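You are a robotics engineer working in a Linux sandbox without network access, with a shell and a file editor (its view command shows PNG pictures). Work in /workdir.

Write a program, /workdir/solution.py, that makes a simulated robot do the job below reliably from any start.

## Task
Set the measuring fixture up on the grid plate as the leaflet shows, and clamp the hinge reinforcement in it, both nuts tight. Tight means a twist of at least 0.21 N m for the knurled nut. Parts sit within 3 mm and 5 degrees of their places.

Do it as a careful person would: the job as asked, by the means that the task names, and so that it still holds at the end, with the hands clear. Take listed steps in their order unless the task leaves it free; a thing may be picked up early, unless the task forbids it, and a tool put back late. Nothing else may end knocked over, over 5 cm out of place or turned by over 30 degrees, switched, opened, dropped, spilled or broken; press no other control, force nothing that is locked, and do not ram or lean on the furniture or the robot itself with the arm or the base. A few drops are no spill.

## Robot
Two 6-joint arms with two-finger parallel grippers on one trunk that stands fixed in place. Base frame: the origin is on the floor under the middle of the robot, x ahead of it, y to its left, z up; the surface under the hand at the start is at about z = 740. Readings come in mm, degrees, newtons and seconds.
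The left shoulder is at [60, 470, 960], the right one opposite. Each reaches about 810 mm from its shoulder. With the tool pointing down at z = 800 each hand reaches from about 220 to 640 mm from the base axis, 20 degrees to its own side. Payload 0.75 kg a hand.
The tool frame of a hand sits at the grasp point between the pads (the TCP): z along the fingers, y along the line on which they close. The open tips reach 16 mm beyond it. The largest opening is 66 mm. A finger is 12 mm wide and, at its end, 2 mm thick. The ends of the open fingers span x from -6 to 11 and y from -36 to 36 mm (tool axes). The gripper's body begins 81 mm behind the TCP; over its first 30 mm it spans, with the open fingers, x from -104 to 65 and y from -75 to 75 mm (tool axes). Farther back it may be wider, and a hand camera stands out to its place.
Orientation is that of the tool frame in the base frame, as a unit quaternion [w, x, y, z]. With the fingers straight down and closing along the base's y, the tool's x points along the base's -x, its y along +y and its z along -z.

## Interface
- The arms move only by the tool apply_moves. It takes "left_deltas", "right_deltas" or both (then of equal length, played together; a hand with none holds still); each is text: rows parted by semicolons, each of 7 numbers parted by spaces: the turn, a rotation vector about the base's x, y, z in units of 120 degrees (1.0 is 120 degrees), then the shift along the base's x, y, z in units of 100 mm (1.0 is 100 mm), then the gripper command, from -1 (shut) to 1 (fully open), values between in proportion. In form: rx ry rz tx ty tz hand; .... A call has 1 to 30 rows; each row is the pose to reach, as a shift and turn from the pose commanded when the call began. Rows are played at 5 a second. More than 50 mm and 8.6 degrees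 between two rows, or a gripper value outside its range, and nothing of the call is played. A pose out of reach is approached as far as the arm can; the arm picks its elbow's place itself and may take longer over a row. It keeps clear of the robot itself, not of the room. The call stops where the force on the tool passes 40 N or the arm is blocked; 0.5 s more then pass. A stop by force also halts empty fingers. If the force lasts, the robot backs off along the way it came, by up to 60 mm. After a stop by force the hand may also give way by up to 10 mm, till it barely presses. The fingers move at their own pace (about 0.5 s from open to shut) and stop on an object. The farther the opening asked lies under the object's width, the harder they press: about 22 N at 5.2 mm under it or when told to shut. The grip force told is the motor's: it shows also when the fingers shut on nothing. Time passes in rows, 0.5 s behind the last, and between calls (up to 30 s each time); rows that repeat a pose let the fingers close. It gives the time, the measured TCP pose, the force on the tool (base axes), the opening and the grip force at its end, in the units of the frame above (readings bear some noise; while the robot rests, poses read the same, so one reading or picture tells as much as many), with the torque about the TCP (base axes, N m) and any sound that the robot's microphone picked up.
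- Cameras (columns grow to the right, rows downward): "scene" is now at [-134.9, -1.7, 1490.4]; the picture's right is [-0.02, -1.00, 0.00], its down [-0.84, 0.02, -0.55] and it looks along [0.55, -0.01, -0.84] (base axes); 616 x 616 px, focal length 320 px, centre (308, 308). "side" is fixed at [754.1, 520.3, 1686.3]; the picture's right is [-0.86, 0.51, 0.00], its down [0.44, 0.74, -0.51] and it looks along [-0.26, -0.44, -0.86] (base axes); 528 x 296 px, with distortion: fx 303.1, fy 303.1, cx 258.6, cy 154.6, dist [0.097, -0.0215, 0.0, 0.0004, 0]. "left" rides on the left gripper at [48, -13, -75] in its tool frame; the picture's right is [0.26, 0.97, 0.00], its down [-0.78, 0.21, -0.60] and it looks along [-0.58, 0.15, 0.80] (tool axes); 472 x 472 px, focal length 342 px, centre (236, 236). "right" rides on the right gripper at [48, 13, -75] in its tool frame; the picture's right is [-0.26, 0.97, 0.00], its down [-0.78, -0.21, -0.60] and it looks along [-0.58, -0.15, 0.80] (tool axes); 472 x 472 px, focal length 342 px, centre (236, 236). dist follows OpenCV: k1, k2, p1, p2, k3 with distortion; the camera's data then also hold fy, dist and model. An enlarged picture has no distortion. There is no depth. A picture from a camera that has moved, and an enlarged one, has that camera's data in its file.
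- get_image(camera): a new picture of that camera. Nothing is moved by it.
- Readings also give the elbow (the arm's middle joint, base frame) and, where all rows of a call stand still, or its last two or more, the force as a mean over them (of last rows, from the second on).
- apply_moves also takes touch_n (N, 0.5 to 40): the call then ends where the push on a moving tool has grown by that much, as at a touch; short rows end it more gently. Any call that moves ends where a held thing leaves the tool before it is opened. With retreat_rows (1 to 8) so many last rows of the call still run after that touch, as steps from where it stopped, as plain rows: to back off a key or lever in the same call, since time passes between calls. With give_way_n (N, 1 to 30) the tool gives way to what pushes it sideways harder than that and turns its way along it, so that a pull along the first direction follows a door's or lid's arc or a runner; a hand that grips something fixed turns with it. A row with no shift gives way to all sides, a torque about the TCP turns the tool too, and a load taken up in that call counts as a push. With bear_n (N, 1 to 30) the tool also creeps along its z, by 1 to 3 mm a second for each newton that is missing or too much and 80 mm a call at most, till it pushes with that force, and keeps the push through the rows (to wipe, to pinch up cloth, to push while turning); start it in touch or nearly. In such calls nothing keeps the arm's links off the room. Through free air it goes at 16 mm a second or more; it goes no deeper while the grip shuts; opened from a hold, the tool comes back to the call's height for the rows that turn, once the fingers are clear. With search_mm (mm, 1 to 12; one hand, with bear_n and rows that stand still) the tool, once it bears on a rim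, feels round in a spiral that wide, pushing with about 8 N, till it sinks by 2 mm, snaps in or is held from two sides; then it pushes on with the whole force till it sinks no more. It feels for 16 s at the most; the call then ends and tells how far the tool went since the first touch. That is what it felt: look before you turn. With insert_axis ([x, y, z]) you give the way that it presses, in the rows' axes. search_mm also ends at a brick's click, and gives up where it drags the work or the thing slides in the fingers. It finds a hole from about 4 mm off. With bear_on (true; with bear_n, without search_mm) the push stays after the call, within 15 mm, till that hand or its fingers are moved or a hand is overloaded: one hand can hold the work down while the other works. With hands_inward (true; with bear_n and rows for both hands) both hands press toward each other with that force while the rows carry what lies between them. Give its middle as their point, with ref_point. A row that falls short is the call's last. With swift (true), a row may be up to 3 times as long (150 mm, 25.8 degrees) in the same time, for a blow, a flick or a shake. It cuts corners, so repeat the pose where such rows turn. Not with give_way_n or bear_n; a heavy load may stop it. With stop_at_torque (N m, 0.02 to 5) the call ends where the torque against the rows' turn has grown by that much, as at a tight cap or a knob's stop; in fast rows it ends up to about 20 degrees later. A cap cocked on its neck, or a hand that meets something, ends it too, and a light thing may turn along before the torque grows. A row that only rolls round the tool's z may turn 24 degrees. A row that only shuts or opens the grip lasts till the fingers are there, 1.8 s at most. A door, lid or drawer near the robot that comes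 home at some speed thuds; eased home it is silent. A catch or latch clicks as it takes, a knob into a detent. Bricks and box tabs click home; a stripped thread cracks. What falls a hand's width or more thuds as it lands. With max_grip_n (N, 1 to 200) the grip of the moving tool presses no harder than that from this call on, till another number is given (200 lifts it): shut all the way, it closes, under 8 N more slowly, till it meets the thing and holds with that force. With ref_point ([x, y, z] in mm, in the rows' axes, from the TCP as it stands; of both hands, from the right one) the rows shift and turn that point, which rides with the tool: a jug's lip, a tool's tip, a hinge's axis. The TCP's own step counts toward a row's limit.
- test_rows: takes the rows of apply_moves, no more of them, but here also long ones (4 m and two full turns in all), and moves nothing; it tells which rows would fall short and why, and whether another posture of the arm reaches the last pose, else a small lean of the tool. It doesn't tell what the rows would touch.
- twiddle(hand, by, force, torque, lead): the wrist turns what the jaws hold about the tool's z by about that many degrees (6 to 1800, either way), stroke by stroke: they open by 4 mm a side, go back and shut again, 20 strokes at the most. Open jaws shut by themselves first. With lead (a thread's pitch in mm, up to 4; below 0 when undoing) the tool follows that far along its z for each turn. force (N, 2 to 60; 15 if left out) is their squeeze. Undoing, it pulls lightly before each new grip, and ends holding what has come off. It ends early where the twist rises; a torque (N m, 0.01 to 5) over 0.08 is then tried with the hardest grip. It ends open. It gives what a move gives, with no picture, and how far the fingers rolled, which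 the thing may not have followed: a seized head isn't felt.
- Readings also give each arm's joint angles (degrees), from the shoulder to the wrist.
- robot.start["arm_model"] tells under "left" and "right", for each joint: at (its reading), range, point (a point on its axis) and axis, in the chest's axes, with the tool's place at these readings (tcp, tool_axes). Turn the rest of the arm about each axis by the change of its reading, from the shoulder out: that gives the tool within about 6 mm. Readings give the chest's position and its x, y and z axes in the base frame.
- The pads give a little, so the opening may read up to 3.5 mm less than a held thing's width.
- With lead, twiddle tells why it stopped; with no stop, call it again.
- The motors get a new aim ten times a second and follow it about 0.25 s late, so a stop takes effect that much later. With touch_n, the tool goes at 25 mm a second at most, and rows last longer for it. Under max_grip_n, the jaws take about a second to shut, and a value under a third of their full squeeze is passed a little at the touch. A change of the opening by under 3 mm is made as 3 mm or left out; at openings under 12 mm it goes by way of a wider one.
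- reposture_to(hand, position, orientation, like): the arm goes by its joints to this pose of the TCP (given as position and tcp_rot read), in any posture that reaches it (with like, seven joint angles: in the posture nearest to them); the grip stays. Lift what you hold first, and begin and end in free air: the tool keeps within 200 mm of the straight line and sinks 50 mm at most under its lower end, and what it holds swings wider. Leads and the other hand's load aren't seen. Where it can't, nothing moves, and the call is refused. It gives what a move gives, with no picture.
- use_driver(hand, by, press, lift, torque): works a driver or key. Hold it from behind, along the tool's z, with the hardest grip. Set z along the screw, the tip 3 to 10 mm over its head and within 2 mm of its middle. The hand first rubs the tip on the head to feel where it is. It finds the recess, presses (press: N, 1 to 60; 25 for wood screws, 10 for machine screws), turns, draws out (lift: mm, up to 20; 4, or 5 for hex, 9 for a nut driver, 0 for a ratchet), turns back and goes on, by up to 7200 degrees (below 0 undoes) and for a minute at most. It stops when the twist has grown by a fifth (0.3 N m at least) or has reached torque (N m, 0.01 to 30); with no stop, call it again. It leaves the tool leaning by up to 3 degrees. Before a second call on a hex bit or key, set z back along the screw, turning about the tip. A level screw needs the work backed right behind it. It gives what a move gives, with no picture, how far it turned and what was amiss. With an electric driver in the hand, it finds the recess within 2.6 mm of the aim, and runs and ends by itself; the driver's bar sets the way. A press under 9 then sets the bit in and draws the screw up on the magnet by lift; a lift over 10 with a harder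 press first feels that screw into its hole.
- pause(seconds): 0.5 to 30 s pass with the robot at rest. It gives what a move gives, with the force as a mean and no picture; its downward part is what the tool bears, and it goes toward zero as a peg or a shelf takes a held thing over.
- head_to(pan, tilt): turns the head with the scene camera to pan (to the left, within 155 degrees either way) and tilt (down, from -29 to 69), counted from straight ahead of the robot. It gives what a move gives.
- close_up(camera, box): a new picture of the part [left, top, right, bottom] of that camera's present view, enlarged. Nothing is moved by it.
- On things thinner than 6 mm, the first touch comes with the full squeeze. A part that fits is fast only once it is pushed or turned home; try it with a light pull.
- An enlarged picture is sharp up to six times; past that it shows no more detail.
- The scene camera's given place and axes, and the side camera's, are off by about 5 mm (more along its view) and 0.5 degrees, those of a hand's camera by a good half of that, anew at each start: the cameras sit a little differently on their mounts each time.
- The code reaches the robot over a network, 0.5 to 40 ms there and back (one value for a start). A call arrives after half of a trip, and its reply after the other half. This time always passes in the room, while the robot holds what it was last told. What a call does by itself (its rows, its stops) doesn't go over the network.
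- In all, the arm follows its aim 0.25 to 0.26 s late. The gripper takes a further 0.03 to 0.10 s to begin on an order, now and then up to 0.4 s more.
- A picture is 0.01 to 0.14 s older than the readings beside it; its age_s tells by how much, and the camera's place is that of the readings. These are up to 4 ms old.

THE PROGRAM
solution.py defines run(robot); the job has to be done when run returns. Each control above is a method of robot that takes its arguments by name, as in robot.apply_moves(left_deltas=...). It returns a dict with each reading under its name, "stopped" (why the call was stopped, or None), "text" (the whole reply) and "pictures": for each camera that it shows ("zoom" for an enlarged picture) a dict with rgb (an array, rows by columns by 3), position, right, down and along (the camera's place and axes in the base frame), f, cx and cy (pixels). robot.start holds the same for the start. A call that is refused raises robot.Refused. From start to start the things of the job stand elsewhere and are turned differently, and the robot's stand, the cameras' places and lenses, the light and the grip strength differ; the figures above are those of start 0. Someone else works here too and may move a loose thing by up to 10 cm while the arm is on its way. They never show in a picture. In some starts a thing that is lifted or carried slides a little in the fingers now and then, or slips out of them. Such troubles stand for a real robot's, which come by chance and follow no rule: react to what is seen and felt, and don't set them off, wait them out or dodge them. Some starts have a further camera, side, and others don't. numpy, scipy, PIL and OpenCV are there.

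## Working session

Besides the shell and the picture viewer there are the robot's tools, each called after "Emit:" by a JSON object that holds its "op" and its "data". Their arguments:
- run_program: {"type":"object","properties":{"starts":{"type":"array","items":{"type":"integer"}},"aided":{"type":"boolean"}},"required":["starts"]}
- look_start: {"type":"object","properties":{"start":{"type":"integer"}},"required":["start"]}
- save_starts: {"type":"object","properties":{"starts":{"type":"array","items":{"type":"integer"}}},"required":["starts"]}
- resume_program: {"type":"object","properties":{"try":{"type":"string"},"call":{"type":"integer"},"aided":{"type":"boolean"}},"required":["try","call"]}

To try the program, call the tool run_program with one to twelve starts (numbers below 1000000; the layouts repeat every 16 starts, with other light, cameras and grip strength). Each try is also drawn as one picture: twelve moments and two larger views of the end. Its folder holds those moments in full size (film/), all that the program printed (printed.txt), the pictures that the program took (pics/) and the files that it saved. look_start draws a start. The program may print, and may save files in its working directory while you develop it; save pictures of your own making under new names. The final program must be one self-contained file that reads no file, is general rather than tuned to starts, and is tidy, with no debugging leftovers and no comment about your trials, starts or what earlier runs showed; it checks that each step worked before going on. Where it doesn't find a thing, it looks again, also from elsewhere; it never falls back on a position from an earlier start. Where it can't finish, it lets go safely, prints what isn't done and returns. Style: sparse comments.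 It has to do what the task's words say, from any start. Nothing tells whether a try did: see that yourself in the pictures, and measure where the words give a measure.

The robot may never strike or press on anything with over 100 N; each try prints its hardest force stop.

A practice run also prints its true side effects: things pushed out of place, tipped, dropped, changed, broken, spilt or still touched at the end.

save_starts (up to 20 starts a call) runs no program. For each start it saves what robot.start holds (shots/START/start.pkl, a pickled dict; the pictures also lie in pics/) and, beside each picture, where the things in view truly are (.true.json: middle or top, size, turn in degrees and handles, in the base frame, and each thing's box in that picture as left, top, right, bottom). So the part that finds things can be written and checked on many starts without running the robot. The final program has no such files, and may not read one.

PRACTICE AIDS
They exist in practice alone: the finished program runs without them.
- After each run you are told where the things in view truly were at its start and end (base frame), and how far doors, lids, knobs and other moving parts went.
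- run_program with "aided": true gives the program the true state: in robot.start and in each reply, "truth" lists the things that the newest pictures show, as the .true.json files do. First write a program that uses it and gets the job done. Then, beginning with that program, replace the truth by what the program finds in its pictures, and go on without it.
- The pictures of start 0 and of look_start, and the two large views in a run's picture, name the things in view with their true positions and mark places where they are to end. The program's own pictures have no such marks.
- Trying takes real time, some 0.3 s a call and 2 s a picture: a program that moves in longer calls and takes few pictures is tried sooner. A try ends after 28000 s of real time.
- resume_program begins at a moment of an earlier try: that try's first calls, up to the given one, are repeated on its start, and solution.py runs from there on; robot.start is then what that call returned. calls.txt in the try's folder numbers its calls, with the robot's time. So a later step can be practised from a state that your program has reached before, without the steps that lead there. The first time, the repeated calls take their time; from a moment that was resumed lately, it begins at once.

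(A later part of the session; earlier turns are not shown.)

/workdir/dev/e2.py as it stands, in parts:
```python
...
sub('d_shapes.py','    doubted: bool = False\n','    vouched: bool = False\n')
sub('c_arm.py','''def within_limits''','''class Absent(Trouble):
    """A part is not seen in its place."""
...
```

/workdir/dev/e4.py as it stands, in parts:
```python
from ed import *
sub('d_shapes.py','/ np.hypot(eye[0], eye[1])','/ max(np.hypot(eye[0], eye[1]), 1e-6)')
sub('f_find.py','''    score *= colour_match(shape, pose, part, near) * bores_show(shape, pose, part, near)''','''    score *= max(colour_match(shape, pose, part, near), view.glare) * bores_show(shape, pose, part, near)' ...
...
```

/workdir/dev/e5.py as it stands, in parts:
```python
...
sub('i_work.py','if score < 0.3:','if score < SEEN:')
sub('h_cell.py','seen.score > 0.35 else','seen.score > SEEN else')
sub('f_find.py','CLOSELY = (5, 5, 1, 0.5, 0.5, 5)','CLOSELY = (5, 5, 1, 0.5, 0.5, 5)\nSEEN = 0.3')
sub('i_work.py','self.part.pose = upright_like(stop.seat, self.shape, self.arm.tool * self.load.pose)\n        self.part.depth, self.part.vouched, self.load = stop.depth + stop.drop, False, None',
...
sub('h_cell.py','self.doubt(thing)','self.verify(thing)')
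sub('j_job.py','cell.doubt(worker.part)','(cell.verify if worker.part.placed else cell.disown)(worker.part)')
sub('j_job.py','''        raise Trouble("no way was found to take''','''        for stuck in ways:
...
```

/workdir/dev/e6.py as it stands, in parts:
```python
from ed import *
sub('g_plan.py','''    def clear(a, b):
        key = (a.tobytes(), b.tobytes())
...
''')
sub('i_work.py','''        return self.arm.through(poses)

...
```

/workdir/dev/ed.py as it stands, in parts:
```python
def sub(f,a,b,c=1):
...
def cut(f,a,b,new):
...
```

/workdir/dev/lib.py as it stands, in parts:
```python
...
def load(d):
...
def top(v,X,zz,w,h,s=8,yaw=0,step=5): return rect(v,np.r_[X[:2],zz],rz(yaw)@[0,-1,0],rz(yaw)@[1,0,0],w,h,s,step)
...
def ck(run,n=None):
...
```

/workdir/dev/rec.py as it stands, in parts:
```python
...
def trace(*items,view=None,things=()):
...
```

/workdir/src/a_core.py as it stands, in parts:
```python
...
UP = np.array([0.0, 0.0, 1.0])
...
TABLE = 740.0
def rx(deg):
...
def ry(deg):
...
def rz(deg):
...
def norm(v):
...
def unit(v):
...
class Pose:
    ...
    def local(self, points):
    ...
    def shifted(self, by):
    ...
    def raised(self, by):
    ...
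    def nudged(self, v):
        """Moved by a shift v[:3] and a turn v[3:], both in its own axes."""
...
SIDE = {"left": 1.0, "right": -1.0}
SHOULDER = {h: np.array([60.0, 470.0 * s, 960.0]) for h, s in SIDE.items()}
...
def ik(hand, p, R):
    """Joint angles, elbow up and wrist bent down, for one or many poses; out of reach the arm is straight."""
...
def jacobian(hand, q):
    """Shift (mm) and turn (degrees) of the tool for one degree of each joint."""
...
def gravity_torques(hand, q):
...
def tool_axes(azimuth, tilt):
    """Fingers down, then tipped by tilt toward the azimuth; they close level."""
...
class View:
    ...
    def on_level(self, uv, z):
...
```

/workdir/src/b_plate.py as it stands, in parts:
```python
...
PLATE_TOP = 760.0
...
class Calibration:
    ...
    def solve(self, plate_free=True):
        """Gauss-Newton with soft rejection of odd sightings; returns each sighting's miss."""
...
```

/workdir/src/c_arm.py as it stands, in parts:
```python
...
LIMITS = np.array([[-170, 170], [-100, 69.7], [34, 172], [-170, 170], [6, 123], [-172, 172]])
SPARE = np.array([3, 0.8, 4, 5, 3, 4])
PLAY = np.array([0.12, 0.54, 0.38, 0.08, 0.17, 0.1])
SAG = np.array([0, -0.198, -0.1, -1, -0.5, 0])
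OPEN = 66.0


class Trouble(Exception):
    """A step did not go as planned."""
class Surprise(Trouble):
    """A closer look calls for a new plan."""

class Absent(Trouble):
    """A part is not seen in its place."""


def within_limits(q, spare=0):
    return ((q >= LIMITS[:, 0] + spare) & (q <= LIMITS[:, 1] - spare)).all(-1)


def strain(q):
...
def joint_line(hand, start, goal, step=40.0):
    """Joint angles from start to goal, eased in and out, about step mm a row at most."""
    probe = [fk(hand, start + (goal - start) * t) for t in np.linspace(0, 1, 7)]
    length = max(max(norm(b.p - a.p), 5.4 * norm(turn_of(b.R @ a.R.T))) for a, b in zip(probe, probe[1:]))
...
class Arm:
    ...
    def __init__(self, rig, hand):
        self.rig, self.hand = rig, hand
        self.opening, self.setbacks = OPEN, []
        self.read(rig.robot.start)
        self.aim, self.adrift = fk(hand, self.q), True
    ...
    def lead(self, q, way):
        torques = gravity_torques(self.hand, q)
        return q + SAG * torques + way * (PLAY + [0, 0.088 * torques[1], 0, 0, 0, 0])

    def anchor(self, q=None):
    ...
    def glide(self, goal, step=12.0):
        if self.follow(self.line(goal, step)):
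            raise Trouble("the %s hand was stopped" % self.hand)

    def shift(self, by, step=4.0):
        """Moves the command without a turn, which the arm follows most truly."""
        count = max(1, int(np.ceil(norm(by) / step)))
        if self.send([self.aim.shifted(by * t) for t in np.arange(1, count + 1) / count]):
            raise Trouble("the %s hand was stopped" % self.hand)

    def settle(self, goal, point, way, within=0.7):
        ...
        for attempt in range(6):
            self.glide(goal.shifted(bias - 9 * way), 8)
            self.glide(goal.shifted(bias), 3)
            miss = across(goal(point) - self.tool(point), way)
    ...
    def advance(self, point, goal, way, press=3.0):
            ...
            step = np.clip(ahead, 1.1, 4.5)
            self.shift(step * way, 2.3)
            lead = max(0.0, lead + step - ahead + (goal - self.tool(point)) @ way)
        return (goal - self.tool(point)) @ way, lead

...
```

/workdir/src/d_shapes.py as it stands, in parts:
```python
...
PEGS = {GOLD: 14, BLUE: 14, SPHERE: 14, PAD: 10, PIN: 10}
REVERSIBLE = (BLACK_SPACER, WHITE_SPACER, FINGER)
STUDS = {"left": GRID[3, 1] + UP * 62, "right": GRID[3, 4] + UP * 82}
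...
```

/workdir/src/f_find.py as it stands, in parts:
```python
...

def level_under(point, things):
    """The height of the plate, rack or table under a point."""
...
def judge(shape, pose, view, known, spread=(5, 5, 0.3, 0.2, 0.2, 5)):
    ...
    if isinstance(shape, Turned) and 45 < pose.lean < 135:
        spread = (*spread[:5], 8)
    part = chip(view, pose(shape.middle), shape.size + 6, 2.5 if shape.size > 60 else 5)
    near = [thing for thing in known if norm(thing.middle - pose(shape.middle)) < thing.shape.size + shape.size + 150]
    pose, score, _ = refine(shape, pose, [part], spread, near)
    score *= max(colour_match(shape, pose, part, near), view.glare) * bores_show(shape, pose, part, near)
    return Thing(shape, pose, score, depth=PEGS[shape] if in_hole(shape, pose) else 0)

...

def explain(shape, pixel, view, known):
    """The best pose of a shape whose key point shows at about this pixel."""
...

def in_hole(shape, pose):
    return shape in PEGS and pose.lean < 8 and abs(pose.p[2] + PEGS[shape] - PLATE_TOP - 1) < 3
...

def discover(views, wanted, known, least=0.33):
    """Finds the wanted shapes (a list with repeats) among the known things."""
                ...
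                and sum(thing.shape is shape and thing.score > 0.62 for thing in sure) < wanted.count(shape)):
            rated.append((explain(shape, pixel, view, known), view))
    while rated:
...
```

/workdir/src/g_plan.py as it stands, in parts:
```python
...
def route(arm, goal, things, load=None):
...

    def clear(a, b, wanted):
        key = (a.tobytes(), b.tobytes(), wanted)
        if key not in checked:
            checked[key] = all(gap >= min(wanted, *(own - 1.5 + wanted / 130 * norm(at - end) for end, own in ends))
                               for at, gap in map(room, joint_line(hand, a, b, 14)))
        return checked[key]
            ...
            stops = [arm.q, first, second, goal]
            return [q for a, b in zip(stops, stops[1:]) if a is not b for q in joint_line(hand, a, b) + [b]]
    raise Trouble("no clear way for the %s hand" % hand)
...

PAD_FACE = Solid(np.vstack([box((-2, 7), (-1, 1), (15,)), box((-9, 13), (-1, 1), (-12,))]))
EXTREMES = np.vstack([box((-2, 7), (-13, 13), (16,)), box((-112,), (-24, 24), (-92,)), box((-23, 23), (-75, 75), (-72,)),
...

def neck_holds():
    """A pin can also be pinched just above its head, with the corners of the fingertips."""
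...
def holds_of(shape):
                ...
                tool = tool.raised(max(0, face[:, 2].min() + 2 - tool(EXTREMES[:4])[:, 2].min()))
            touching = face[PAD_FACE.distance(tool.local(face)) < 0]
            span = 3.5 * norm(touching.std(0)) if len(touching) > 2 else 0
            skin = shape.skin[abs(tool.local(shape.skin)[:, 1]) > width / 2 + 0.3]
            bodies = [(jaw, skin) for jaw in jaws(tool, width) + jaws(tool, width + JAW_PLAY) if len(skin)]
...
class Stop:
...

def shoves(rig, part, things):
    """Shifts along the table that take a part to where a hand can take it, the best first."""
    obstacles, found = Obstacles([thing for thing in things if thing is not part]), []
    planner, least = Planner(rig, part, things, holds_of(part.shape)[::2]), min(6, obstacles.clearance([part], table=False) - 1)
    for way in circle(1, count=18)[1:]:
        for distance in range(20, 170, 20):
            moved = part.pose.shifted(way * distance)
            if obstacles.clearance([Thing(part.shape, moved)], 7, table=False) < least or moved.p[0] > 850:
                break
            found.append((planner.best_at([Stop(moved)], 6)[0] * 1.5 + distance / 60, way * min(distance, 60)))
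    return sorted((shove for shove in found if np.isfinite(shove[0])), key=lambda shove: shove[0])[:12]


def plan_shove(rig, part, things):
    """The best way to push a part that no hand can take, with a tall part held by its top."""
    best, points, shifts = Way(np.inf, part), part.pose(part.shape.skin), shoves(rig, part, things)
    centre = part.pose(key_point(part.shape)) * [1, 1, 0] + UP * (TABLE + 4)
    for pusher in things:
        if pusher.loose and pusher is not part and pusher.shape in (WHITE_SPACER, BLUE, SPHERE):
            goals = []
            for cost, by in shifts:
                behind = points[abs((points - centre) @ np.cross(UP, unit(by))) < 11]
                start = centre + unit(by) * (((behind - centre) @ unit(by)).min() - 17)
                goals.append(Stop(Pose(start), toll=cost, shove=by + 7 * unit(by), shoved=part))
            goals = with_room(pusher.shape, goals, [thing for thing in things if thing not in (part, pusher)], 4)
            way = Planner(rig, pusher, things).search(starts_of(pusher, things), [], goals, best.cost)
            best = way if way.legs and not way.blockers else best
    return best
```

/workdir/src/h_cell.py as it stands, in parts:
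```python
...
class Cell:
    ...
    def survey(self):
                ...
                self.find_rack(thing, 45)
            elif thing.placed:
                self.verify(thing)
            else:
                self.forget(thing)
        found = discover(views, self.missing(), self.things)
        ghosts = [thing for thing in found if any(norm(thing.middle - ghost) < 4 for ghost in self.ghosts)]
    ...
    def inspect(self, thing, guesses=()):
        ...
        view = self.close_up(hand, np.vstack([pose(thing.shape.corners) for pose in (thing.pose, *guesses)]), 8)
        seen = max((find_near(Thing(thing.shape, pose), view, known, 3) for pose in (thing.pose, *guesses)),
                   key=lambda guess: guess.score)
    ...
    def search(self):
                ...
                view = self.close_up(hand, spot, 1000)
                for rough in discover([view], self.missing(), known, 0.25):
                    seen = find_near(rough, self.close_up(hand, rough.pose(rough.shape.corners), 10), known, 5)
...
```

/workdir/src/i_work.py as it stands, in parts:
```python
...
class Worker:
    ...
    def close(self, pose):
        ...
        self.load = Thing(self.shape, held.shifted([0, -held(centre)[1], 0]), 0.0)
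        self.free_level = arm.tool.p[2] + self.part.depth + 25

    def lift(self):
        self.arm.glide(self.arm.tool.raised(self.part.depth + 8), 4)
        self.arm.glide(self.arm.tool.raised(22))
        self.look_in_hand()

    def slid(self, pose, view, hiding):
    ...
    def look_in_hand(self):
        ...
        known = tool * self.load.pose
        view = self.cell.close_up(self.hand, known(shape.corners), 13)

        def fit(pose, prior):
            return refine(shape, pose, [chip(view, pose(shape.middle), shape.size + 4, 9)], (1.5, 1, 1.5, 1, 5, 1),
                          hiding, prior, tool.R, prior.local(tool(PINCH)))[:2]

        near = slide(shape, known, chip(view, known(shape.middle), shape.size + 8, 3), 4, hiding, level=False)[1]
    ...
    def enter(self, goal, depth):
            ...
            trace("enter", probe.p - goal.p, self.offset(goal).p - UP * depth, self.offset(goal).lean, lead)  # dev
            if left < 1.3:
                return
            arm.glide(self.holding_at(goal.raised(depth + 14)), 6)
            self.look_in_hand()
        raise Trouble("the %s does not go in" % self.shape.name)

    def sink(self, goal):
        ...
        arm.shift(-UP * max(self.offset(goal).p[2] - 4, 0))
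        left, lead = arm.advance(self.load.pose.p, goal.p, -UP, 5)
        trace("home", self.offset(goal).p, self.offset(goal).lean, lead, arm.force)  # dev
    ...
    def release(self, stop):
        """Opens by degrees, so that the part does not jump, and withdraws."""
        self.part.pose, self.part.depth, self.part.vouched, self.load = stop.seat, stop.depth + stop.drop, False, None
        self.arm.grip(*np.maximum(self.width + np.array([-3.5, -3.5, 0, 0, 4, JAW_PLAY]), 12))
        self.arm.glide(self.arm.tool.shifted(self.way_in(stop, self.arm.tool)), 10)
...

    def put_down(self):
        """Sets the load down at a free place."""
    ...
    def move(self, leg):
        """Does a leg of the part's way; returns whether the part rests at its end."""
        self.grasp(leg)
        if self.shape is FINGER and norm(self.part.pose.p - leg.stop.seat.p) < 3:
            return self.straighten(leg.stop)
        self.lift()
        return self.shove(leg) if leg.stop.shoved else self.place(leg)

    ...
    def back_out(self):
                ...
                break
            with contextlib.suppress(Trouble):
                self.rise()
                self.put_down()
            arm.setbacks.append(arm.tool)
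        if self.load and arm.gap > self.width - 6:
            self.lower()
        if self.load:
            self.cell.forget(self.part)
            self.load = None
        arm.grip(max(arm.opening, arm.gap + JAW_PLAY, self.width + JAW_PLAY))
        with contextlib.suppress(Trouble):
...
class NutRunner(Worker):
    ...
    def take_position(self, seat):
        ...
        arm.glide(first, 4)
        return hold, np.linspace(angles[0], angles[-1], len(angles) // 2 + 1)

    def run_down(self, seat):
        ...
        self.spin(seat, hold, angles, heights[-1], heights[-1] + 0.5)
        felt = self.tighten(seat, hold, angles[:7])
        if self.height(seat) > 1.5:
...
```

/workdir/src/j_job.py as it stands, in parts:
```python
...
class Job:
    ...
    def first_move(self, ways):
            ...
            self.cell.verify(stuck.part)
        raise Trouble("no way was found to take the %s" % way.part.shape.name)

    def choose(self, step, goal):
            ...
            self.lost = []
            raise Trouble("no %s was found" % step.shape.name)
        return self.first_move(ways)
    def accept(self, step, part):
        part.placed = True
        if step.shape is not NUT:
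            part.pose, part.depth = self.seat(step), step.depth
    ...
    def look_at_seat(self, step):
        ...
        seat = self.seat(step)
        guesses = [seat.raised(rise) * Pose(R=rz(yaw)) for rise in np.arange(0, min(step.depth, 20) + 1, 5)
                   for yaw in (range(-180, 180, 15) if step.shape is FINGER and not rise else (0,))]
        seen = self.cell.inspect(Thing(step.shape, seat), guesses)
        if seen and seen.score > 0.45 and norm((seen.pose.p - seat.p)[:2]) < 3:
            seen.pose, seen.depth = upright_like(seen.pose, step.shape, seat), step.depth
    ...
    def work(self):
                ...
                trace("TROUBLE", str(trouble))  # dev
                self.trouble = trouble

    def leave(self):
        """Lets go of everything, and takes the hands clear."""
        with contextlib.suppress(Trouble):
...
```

```bash
cd /workdir/dev; cp -r ../src ../src_028; cat > e7.py <<'E'
from ed import *
# ---- arm
sub('c_arm.py','''SAG = np.array([0, -0.198, -0.1, -1, -0.5, 0])
''','''SAG = np.array([0, -0.198, -0.1, -1, -0.5, 0])
YIELD = np.array([0, -0.39, 0, -1, -1.9, 0])
''')
sub('c_arm.py','''class Absent(Trouble):
    """A part is not seen in its place."""
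''','''class Absent(Trouble):
    """A part is not seen in its place."""


class Stuck(Trouble):
    """No way to go on is seen."""
''')
sub('c_arm.py','''    """Joint angles from start to goal, eased in and out, about step mm a row at most."""
''','''    """Joint angles after start up to the goal, eased in and out, about step mm a row at most."""
''')
sub('c_arm.py','''        self.opening, self.setbacks = OPEN, []
''','''        self.opening, self.burden, self.setbacks = OPEN, 0.0, []
''')
sub('c_arm.py','''        torques = gravity_torques(self.hand, q)
        return q + SAG * torques + way * (PLAY + [0, 0.088 * torques[1], 0, 0, 0, 0])
''','''        torques, burden = gravity_torques(self.hand, q), -0.00981 * self.burden * np.degrees(jacobian(self.hand, q)[2])
        return q + SAG * torques + YIELD * burden + way * (PLAY + [0, 0.088 * torques[1], 0, 0, 0, 0])

    def drags(self, start, goal):
        """Whether the stretched arm draws back, in which its friction reads almost as a collision."""
        return goal[1] < start[1] and start[2] < min(goal[2], 50 + 70 * self.burden)

    def by_turns(self, start, goal):
        """Joint angles at which to stop on the way, so that the shoulder lifts before the elbow bends."""
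        if not self.drags(start, goal):
            return []
        share = min(1, (51 + 70 * self.burden - start[2]) / (goal[2] - start[2]))
        bent = start + share * (goal - start)
        lifted = bent + [0, -0.6, start[2] - bent[2] - 0.4, 0, 0, 0]
        lifted[4] += bent[2] - start[2]
        return [np.clip(lifted, *LIMITS.T), bent]
''')
sub('c_arm.py','''        if self.follow(self.line(goal, step)):
            raise Trouble("the %s hand was stopped" % self.hand)
''','''        for pace in (step, 2.0, 1.0):
            start, path = self.q, self.line(goal, pace)
            if not self.follow(path):
                return
            if not self.drags(start, path[-1]):
                break
        raise Trouble("the %s hand was stopped" % self.hand)

    def hoist(self, height):
        """Raises the tool; a stretched arm lets it drift outward, with the elbow still."""
        goal = self.tool.raised(height)
        q, out = self.joints(goal), unit((goal.p - SHOULDER[self.hand]) * [1, 1, 0])
        if q is not None and self.drags(self.q, q):
            rate = np.linalg.solve(jacobian(self.hand, q), np.r_[out, 0, 0, 0])[2]
            goal = goal.shifted(out * np.clip((self.q[2] - 0.3 - q[2]) / rate, 0, 0.35 * height))
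        self.glide(goal, 6)
''')
sub('c_arm.py','''        count = max(1, int(np.ceil(norm(by) / step)))
        if self.send([self.aim.shifted(by * t) for t in np.arange(1, count + 1) / count]):
            raise Trouble("the %s hand was stopped" % self.hand)
''','''        count = max(1, int(np.ceil(norm(by) / step)))
        return self.send([self.aim.shifted(by * t) for t in np.arange(1, count + 1) / count])
''')
sub('c_arm.py','''    def shift(self, by, step=4.0):
        """Moves the command without a turn, which the arm follows most truly."""''','''    def shift(self, by, step=4.0):
        """Moves the command without a turn, which the arm follows most truly; returns why it stopped, or None."""''')
sub('c_arm.py','''            self.glide(goal.shifted(bias - 9 * way), 8)
''','''            for back in (9, 14, 19, 24):
                self.glide(goal.shifted(bias - back * way), 8)
                if (goal(point) - self.tool(point)) @ way > 4:
                    break
''')
sub('c_arm.py','''            self.shift(step * way, 2.3)
            lead = max(0.0, lead + step - ahead + (goal - self.tool(point)) @ way)
''','''            stopped = self.shift(step * way, 2.3)
            lead = press + 1 if stopped else max(0.0, lead + step - ahead + (goal - self.tool(point)) @ way)
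''')
# ---- shapes
sub('d_shapes.py','''REVERSIBLE =''','''MASSES = {HINGE: 0.33, SPHERE: 0.1}
REVERSIBLE =''')
# ---- route
sub('g_plan.py','''    def clear(a, b, wanted):
''','''    def line(a, b, step):
        stops = [a, *arm.by_turns(a, b), b]
        return [q for start, end in zip(stops, stops[1:]) for q in joint_line(hand, start, end, step)]

    def clear(a, b, wanted):
''')
sub('g_plan.py','map(room, joint_line(hand, a, b, 14))','map(room, line(a, b, 14))')
sub('g_plan.py','for q in joint_line(hand, a, b) + [b]]','for q in line(a, b, 24 if load else 40) + [b]]')
sub('g_plan.py','''def neck_holds():''','''def bearing_span(points):
    """Over what length the pads bear on these points, given in the tool's frame."""
    touching = points[PAD_FACE.distance(points * [1, 0, 1]) < 0]
    return 3.5 * norm(touching.std(0)) if len(touching) > 2 else 0


def neck_holds():''')
sub('g_plan.py','''            touching = face[PAD_FACE.distance(tool.local(face)) < 0]
            span = 3.5 * norm(touching.std(0)) if len(touching) > 2 else 0
''','''            span = bearing_span(tool.local(face))
''')
cut('g_plan.py','def shoves(','def plan_shove','''def shoves(rig, part, things):
    """For each way that takes a part to where a hand can take it: its cost and its first stretch."""
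    obstacles, found = Obstacles([thing for thing in things if thing is not part]), []
    planner, least = Planner(rig, part, things, holds_of(part.shape)[::2]), min(6, obstacles.clearance([part], table=False) - 1)
    for way in circle(1, count=24)[1:]:
        options = [(np.inf, 0)]
        for distance in range(20, 190, 20):
            moved = part.pose.shifted(way * distance)
            if obstacles.clearance([Thing(part.shape, moved)], 7, table=False) < least or moved.p[0] > 850:
                break
            if distance / 60 < min(options)[0]:
                options.append((planner.best_at([Stop(moved)], 8)[0] * 1.5 + distance / 60, distance))
        cost, distance = min(options)
        found += [(cost, way * min(distance, 60))] * bool(np.isfinite(cost))
    return found


def plan_nudge(rig, part, things, shifts):
    """The best way to push a part that no hand can take with the shut fingertips."""
    skin = part.pose(part.shape.skin)
    level, options = skin[:, 2].min(), []
    low = skin[skin[:, 2] < level + 16] - part.middle
    R = np.array([tool_axes(azimuth, tilt) for azimuth in range(0, 360, 15) for tilt in (0, 15, 30, 40, 50)])
    tips = R @ TIP - UP * ((R[:, 2] @ (box((-2, 7), (-2.5, 2.5), (16,)) - TIP).T).min(1) * -1 + 3.5)[:, None]
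    for (cost, by), share, run_up, hand in itertools.product(shifts, (0, -0.45, 0.45, -0.8, 0.8), (9, 15), SIDE):
        way = unit(by)
        side = np.cross(UP, way)
        aside = share * abs(low @ side).max()
        touched = low[abs(low @ side - aside) < 4]
        if len(touched):
            start = np.r_[(part.middle + aside * side + way * ((touched @ way).min() - run_up))[:2], level]
            p, shove = start - tips, by + way * (run_up - 3)
            costs = cost + 3 * share ** 2 + run_up / 30 + 1 + R[:, 2, 2] + rig.arms[hand].misgivings(p, R)
            costs += np.maximum(strain(ik(hand, p, R)), strain(ik(hand, p + shove, R)))
            options += [(costs[k], hand, Pose(p[k], R[k]), shove) for k in np.argsort(costs)[:12] if np.isfinite(costs[k])]
    obstacles, own = Obstacles([thing for thing in things if thing is not part]), Obstacles([part])
    for cost, hand, tool, shove in sorted(options, key=lambda option: option[0]):
        down, along = [tool.raised(rise) for rise in (0, 20, 45)], [tool.shifted(shove * t) for t in (0.33, 0.67, 1)]
        poses = down + along + [along[-1].raised(45)]
        if (all(obstacles.clearance(hand_bodies(hand, pose, 0), 2) >= 2 for pose in poses)
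                and all(own.clearance(hand_bodies(hand, pose, 0), 2) >= 2 for pose in down)
                and all(rig.arms[hand].joints(pose, SPARE) is not None for pose in poses)):
            return Way(cost, part, [Leg(hand, None, tool, tool, None, Stop(part.pose, shove=shove, shoved=part))])
    return Way(np.inf, part)


''')
sub('g_plan.py','''    """The best way to push a part that no hand can take, with a tall part held by its top."""
    best, points, shifts = Way(np.inf, part), part.pose(part.shape.skin), shoves(rig, part, things)
''','''    """The best way to push a part that no hand can take; beyond the fingertips' reach, with a tall part held by its top."""
    points, shifts = part.pose(part.shape.skin), shoves(rig, part, things)
    best = plan_nudge(rig, part, things, shifts)
''')
sub('g_plan.py','''PAD_FACE = ''','''TIP = np.array([2.5, 0, 16])
PAD_FACE = ''')
sub('g_plan.py','''    tips = R @ TIP - UP * ((R[:, 2] @ (box((-2, 7), (-2.5, 2.5), (16,)) - TIP).T).min(1) * -1 + 3.5)[:, None]
''','''    tips = R @ TIP - UP * (3.5 + 4.5 * abs(R[:, 2, :1]))
''')
sub('g_plan.py','goals.append(Stop(Pose(start), toll=cost,','goals.append(Stop(Pose(start), toll=cost + 5,')
# ---- worker
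sub('i_work.py','''        self.free_level = arm.tool.p[2] + self.part.depth + 25

    def lift(self):
        self.arm.glide(self.arm.tool.raised(self.part.depth + 8), 4)
        self.arm.glide(self.arm.tool.raised(22))
        self.look_in_hand()
''','''        self.free_level, arm.burden = arm.tool.p[2] + self.part.depth + 25, MASSES.get(self.shape, 0.0)

    def lift(self):
        """Takes the load up; returns whether it is still held well."""
        grasped = self.load.pose
        if self.part.depth or not self.arm.burden:
            self.arm.glide(self.arm.tool.raised(self.part.depth + 8), 4)
        self.arm.hoist(self.free_level + 5 - self.arm.tool.p[2])
        self.look_in_hand()
        spans = [bearing_span(self.load.pose(face)) for _, width, face, _, _ in handles(self.shape) if width == self.width]
        trace("span", spans)  # dev
        return max(spans, default=9) > 3 or apart(self.shape, self.load.pose, grasped)[0] < 2.5
''')
sub('i_work.py','''            return refine(shape, pose, [chip(view, pose(shape.middle), shape.size + 4, 9)], (1.5, 1, 1.5, 1, 5, 1),
                          hiding, prior, tool.R, prior.local(tool(PINCH)))[:2]
''','''            pose, score, _ = refine(shape, pose, [chip(view, pose(shape.middle), shape.size + 4, 9)], (1.5, 1, 1.5, 1, 5, 1),
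                                    hiding, prior, tool.R, prior.local(tool(PINCH)))
            return pose, score * min(1, outline(shape, pose, view, hiding)[3].sum() / usual) ** 0.6
''')
sub('i_work.py','''        view = self.cell.close_up(self.hand, known(shape.corners), 13)
''','''        view = self.cell.close_up(self.hand, known(shape.corners), 13)
        usual = 0.9 * outline(shape, known, view, hiding)[3].sum() + 1
''')
sub('i_work.py','''            if left < 1.3:
                return
''','''            if left < 1.3:
                self.look_in_hand()
                if self.offset(goal).p[2] < depth - 2 and self.offset(goal).lean < 6:
                    return
''')
sub('i_work.py','goal.p, -UP, 5)','goal.p, -UP, 7)')
sub('i_work.py','''        self.part.pose, self.part.depth, self.part.vouched, self.load = stop.seat, stop.depth + stop.drop, False, None
''','''        self.part.pose, self.part.depth, self.part.vouched = stop.seat, stop.depth + stop.drop, False
        self.load, self.arm.burden = None, 0.0
''')
sub('i_work.py','''    def put_down(self):''','''    def nudge(self, leg):
        """Pushes the part along the table with the shut fingertips."""
        arm, planned, shove = self.arm, self.part.pose, leg.stop.shove
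        self.cell.park(but=self.hand)
        self.cell.go(arm, arm.joints(leg.pick.raised(45)))
        seen = self.look_at_part(20, anew=True)
        if max(apart(self.shape, seen, planned)) > 5:
            raise Surprise("the %s lies otherwise than thought" % self.shape.name)
        start = leg.pick.shifted((seen(self.shape.middle) - planned(self.shape.middle)) * [1, 1, 0])
        arm.grip(0)
        self.free_level = leg.pick.p[2] + 45
        arm.glide(start.raised(20))
        arm.settle(start.raised(8), TIP, -UP, 1.0)
        arm.advance(TIP, start(TIP), -UP)
        self.cell.forget(self.part)
        arm.glide(start.shifted(shove), 3)
        trace("nudged", arm.tool.p - start.p - shove)  # dev
        self.rise()
        arm.grip(OPEN / 2)

    def put_down(self):''')
sub('i_work.py','''        self.grasp(leg)
        if self.shape is FINGER''','''        if leg.hold is None:
            return self.nudge(leg)
        self.grasp(leg)
        if self.shape is FINGER''')
sub('i_work.py','''        self.lift()
        return self.shove''','''        if not self.lift():
            Worker.place(self, Leg(leg.hand, leg.hold, None, leg.pick, None, leg.start))
            raise Surprise("the %s slid in the hand" % self.shape.name)
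        return self.shove''')
sub('i_work.py','''            with contextlib.suppress(Trouble):
                self.rise()
                self.put_down()
            arm.setbacks.append(arm.tool)
''','''            try:
                self.rise()
                self.put_down()
            except Trouble as trouble:
                trace("TROUBLE again", str(trouble))  # dev
                arm.setbacks.append(arm.tool)
''')
sub('i_work.py','''            self.cell.forget(self.part)
            self.load = None
''','''            self.cell.forget(self.part)
            self.load, arm.burden = None, 0.0
''')
sub('i_work.py','''        with contextlib.suppress(Trouble):
            for _ in range(6):
                if self.arm.advance(PINCH, UP * TABLE, -UP)[1] > 3:
''','''        with contextlib.suppress(Trouble):
            self.arm.glide(self.arm.tool.raised(-6), 2)
            for _ in range(6):
                if self.arm.advance(PINCH, UP * TABLE, -UP, 7)[1] > 7:
''')
sub('i_work.py','''        return hold, np.linspace(angles[0], angles[-1], len(angles) // 2 + 1)
''','''        stretched = min(q[2] for q in self.arc(seat, hold, angles, 0)) < 53
        return hold, np.linspace(angles[0], angles[-1], len(angles) if stretched else len(angles) // 2 + 1)
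''')
sub('i_work.py','self.tighten(seat, hold, angles[:7])','self.tighten(seat, hold, angles[angles > angles[0] - 50])')
# ---- finding
sub('f_find.py','''def level_under(''','''def leanings(shape):
    """The ways in which a part can lie with one end propped up."""
    tips = ([rx(pitch) for pitch in (-10, -5, 5, 10)] + [ry(-12), ry(12)] if shape is HINGE else
            [ry(pitch) for pitch in (-24, -12, 12, 24)] if shape is FINGER else
            [ry(90 + pitch) for pitch in (-50, -36, -24, -12, 12, 24, 36, 50)])
    return [rz(yaw) @ tip for yaw in range(0, 360, 6 if shape is HINGE else 12) for tip in tips]


def leans(pose):
    return min(abs(pose.lean - rest) for rest in (0, 90, 180)) > 4.9


def level_under(''')
sub('f_find.py','''        spread = (*spread[:5], 8)
''','''        spread = (*spread[:5], 8)
    if leans(pose):
        spread = (5, 5, 2, 4, 4, 6)
    elif shape is SPHERE and in_hole(shape, pose):
        spread = (*spread[:3], 1.5, 1.5, 5)
''')
cut('f_find.py','def explain(','def in_hole','''def explain(shape, pixel, view, known, propped=False):
    """The best pose of a shape whose key point shows at about this pixel; if need be, propped up on something."""
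    key = key_point(shape)
    centre = view.on_level(pixel, PLATE_TOP)
    near = [thing for thing in known if thing.distance(centre) < shape.size + 70]
    part, found = chip(view, centre, 1.3 * shape.size + 25, 1.0 if shape is HINGE else 1.6), []
    levels = {TABLE, level_under(view.on_level(pixel, PLATE_TOP + 12), near)}
    for level, R in itertools.product(levels, leanings(shape) if propped else stances(shape)):
        pose = resting(shape, R, centre, level)
        pose = pose.shifted(view.on_level(pixel, pose(key)[2]) - pose(key))
        score, pose = slide(shape, pose, part, 10 + 0.15 * shape.size, near)
        foot = pose(shape.corners[(shape.corners @ R[2]).argmin()] if propped else shape.middle)
        if abs(level_under(foot, near) - level) < 1:
            found.append((score, pose))
    for hole in np.vstack([thing.pose(thing.shape.holes) for thing in known]) if shape in PEGS and not propped else ():
        pose = Pose(hole - UP * PEGS[shape])
        if norm(view.on_level(pixel, pose(key)[2]) - pose(key)) < 20:
            score, pose = slide(shape, pose, part, 2, near)
            found.append((score + 0.1, pose))

    def possible(thing):
        solid = [other for other in near if not (len(other.shape.holes) and in_hole(shape, thing.pose))]
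        upper = thing.pose(shape.skin)[thing.pose(shape.skin)[:, 2] > thing.middle[2] - 4]
        return (not any(overlaps(thing, other, 5) for other in solid)
                and (not propped or any(other.distance(upper).min() < 8 for other in near)))

    found = [(score * bores_show(shape, pose, part) * (1 if pose.lean < 5 else 0.85), pose) for score, pose in found]
    best = [(score, pose) for score, pose in sorted(found, key=lambda item: -item[0])[:12] if possible(Thing(shape, pose))][:4]
    if shape is HINGE:
        best = [max((slide(shape, pose.nudged([0, 0, 0, 0, 0, yaw]), part, 5, near) for yaw in range(-4, 5)),
                    key=lambda item: item[0]) for _, pose in best[:2]]
    rated = [judge(shape, pose, view, known) for score, pose in best if score > 0.7 * best[0][0] > 0.12]
    return max(rated, key=lambda thing: thing.score - 0.08 * (thing.pose.lean > 5), default=Thing(shape, Pose(), 0.0))


''')
sub('f_find.py','''def discover(views, wanted, known, least=0.33):''','''def discover(views, wanted, known, least=0.33, propped=False):''')
sub('f_find.py','explain(shape, pixel, view, known), view))','explain(shape, pixel, view, known, propped), view))')
# ---- cell
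cut('h_cell.py','''                for rough in discover([view], self.missing(), known, 0.25):''',None,'''                for propped in (False, True):
                    for rough in discover([view], self.missing(), known, 0.25, propped):
                        seen = find_near(rough, self.close_up(hand, rough.pose(rough.shape.corners), 10), known, 5)
                        trace("searched", propped, seen.shape.name, seen.middle, rough.score, seen.score, view=view, things=[seen])  # dev
                        if seen.score > 0.45:
                            self.things.append(Thing(seen.shape, seen.pose if propped else rough.pose, depth=seen.depth, vouched=True))
                            known.append(self.things[-1])
''')
sub('h_cell.py','''            elif thing.placed:
                self.verify(thing)
            else:
                self.forget(thing)
''','''            elif not thing.placed:
                self.forget(thing)
            elif HINGE not in self.missing():
                self.verify(thing)
''')
sub('h_cell.py','view, known, 3) for pose in','view, known, 3 + 5 * (thing.shape is HINGE)) for pose in')
# ---- job
sub('j_job.py','raise Trouble("no way was found','raise Stuck("no way was found')
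sub('j_job.py','raise Trouble("no %s was found','raise Stuck("no %s was found')
sub('j_job.py','''        part.placed = True
''','''        part.placed, part.vouched = True, False
''')
sub('j_job.py','''        guesses = [seat.raised(rise) * Pose(R=rz(yaw)) for rise in np.arange(0, min(step.depth, 20) + 1, 5)
                   for yaw in (range(-180, 180, 15) if step.shape is FINGER and not rise else (0,))]
''','''        guesses = [seat.raised(rise) for rise in np.arange(0, min(step.depth, 20) + 1, 5)]
        guesses += [seat * Pose(R=rz(yaw)) for yaw in range(-180, 180, 15) if step.shape is FINGER]
        guesses += [guess * Pose(R=rz(yaw) @ rx(tip)) for guess in guesses for yaw in range(-6, 7, 2) for tip in (-5, 0, 5)
                    if step.shape is HINGE]
''')
sub('j_job.py','norm((seen.pose.p - seat.p)[:2]) < 3:','norm((seen.pose.p - seat.p)[:2]) < (15 if step.shape is HINGE else 3):')
sub('j_job.py','''                self.trouble = trouble

    def leave''','''                self.trouble = trouble
                tries[len(self.open_steps())] += 3 * isinstance(trouble, Stuck)

    def leave''')
E
python3 e7.py && cd .. && python3 dev/build.py rec.py && cat > dev/n4.py <<'E'
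from lib import *
import time,lib
lib.trace=lambda *a,**k:print('  ',*a)
for run,n in (('028_start23',None),('028_start26',None)):
    job=ck(run,n); cell=job.cell
    for a in cell.arms.values(): a.burden=0; a.setbacks=[]
    step=job.open_steps()[0]; part=[t for t in cell.things if t.shape is step.shape and t.loose][0]
    t=time.time(); S=shoves(cell.rig,part,cell.things); print(run,part.middle,[(round(float(c),1),np.round(b[:2])) for c,b in S],time.time()-t)
    t=time.time(); w=plan_nudge(cell.rig,part,cell.things,S); print(w.cost,[(l.hand,l.pick(TIP),l.pick.lean,l.stop.shove) for l in w.legs],time.time()-t)
    t=time.time(); w=plan_shove(cell.rig,part,cell.things); print(w.cost,w.part.shape.name,[(l.hand,l.stop.shove) for l in w.legs],time.time()-t)
    print([(t.shape.name,np.round(t.middle),round(t.pose.yaw)) for t in cell.things if t.distance(part.middle)<130])
E
cd dev; python3 n4.py
```

```text
2724 lines
028_start23 [582.01  73.03 751.  ] [(2.8, array([-60.,   0.])), (3.5, array([-58., -16.])), (7.7, array([-35., -20.])), (12.2, array([-10., -17.])), (11.8, array([ -0., -20.])), (9.7, array([ 28., -28.]))] 2.9412529468536377
inf [] 0.30686521530151367
inf blue column [] 3.7732155323028564
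[('plate', array([ 534., -131.,  750.]), 0), ('stud', array([609., -56., 781.]), 0), ('wide rack', array([594., 169., 751.]), 0), ('narrow rack', array([464., 169., 751.]), 0), ('gold column', array([559., -56., 768.]), 0), ('blue column', array([582.,  73., 751.]), 1)]
028_start26 [688.75 -70.   749.98] [(4.7, array([-52., -30.])), (4.7, array([-42., -42.])), (5.5, array([-30., -52.])), (6.8, array([-16., -58.])), (9.2, array([ -0., -40.])), (12.1, array([ 10., -39.]))] 1.5160386562347412
inf [] 0.0500485897064209
25.04674358166638 white spacer [('right', array([ -0., -47.,   0.]))] 1.6171214580535889
[('plate', array([528.,  66., 750.]), 0), ('stud', array([603., -10., 801.]), 0), ('leaflet', array([828., 106., 870.]), -7), ('hinge reinforcement', array([ 728., -249.,  755.]), -110), ('rest pad', array([689., -70., 750.]), 0)]
```

```bash
cd /workdir; wc -l src/*.py; cat dev/n4.py; grep -n "^def \|^class \|    def " src/g_plan.py
```

```text
   239 src/a_core.py
   207 src/b_plate.py
   249 src/c_arm.py
   220 src/d_shapes.py
   110 src/e_fit.py
   267 src/f_find.py
   464 src/g_plan.py
   231 src/h_cell.py
   454 src/i_work.py
   227 src/j_job.py
  2668 total
from lib import *
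import time,lib
lib.trace=lambda *a,**k:print('  ',*a)
for run,n in (('028_start23',None),('028_start26',None)):
    job=ck(run,n); cell=job.cell
    for a in cell.arms.values(): a.burden=0; a.setbacks=[]
    step=job.open_steps()[0]; part=[t for t in cell.things if t.shape is step.shape and t.loose][0]
    t=time.time(); S=shoves(cell.rig,part,cell.things); print(run,part.middle,[(round(float(c),1),np.round(b[:2])) for c,b in S],time.time()-t)
    t=time.time(); w=plan_nudge(cell.rig,part,cell.things,S); print(w.cost,[(l.hand,l.pick(TIP),l.pick.lean,l.stop.shove) for l in w.legs],time.time()-t)
    t=time.time(); w=plan_shove(cell.rig,part,cell.things); print(w.cost,w.part.shape.name,[(l.hand,l.stop.shove) for l in w.legs],time.time()-t)
    print([(t.shape.name,np.round(t.middle),round(t.pose.yaw)) for t in cell.things if t.distance(part.middle)<130])
11:def hand_bodies(hand, tool, gap, palms=PALM):
15:class Obstacles:
16:    def __init__(self, things):
20:    def clearance(self, bodies, least=25.0, table=True):
35:def route(arm, goal, things, load=None):
41:    def room(q):
48:    def line(a, b, step):
52:    def clear(a, b, wanted):
59:    def detours(q):
84:class Hold:
90:def handles(shape):
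92:    def barrel(width, low, high, cost=0.0):
107:def bearing_span(points):
113:def neck_holds():
122:def holds_of(shape):
143:def spins_of(shape):
153:class Stop:
168:    def seat(self):
171:    def opening(self, width):
176:class Leg:
186:class Way:
195:def split_loose(things):
199:class Planner:
202:    def __init__(self, rig, part, things, holds=None):
211:    def rate(self, stop):
229:    def approach(self, stop, hand, tool, width):
252:    def tool(self, stop, k, h):
256:    def confirm(self, stop, k, h):
266:    def best_at(self, stops, limit=np.inf, hand=None):
277:    def cheapest(self, stops, table, first, last):
296:    def search(self, starts, stations, goals, limit=np.inf):
316:    def way(self, cost, legs):
326:def with_room(shape, stops, things, least):
339:def starts_of(part, things):
354:def free_spots(shape, things, count):
368:def table_stops(shape, things, count=4):
383:def hole_stops(shape, things, plate):
390:def plan(rig, part, things, goals):
403:def shoves(rig, part, things):
420:def plan_nudge(rig, part, things, shifts):
449:def plan_shove(rig, part, things):
```

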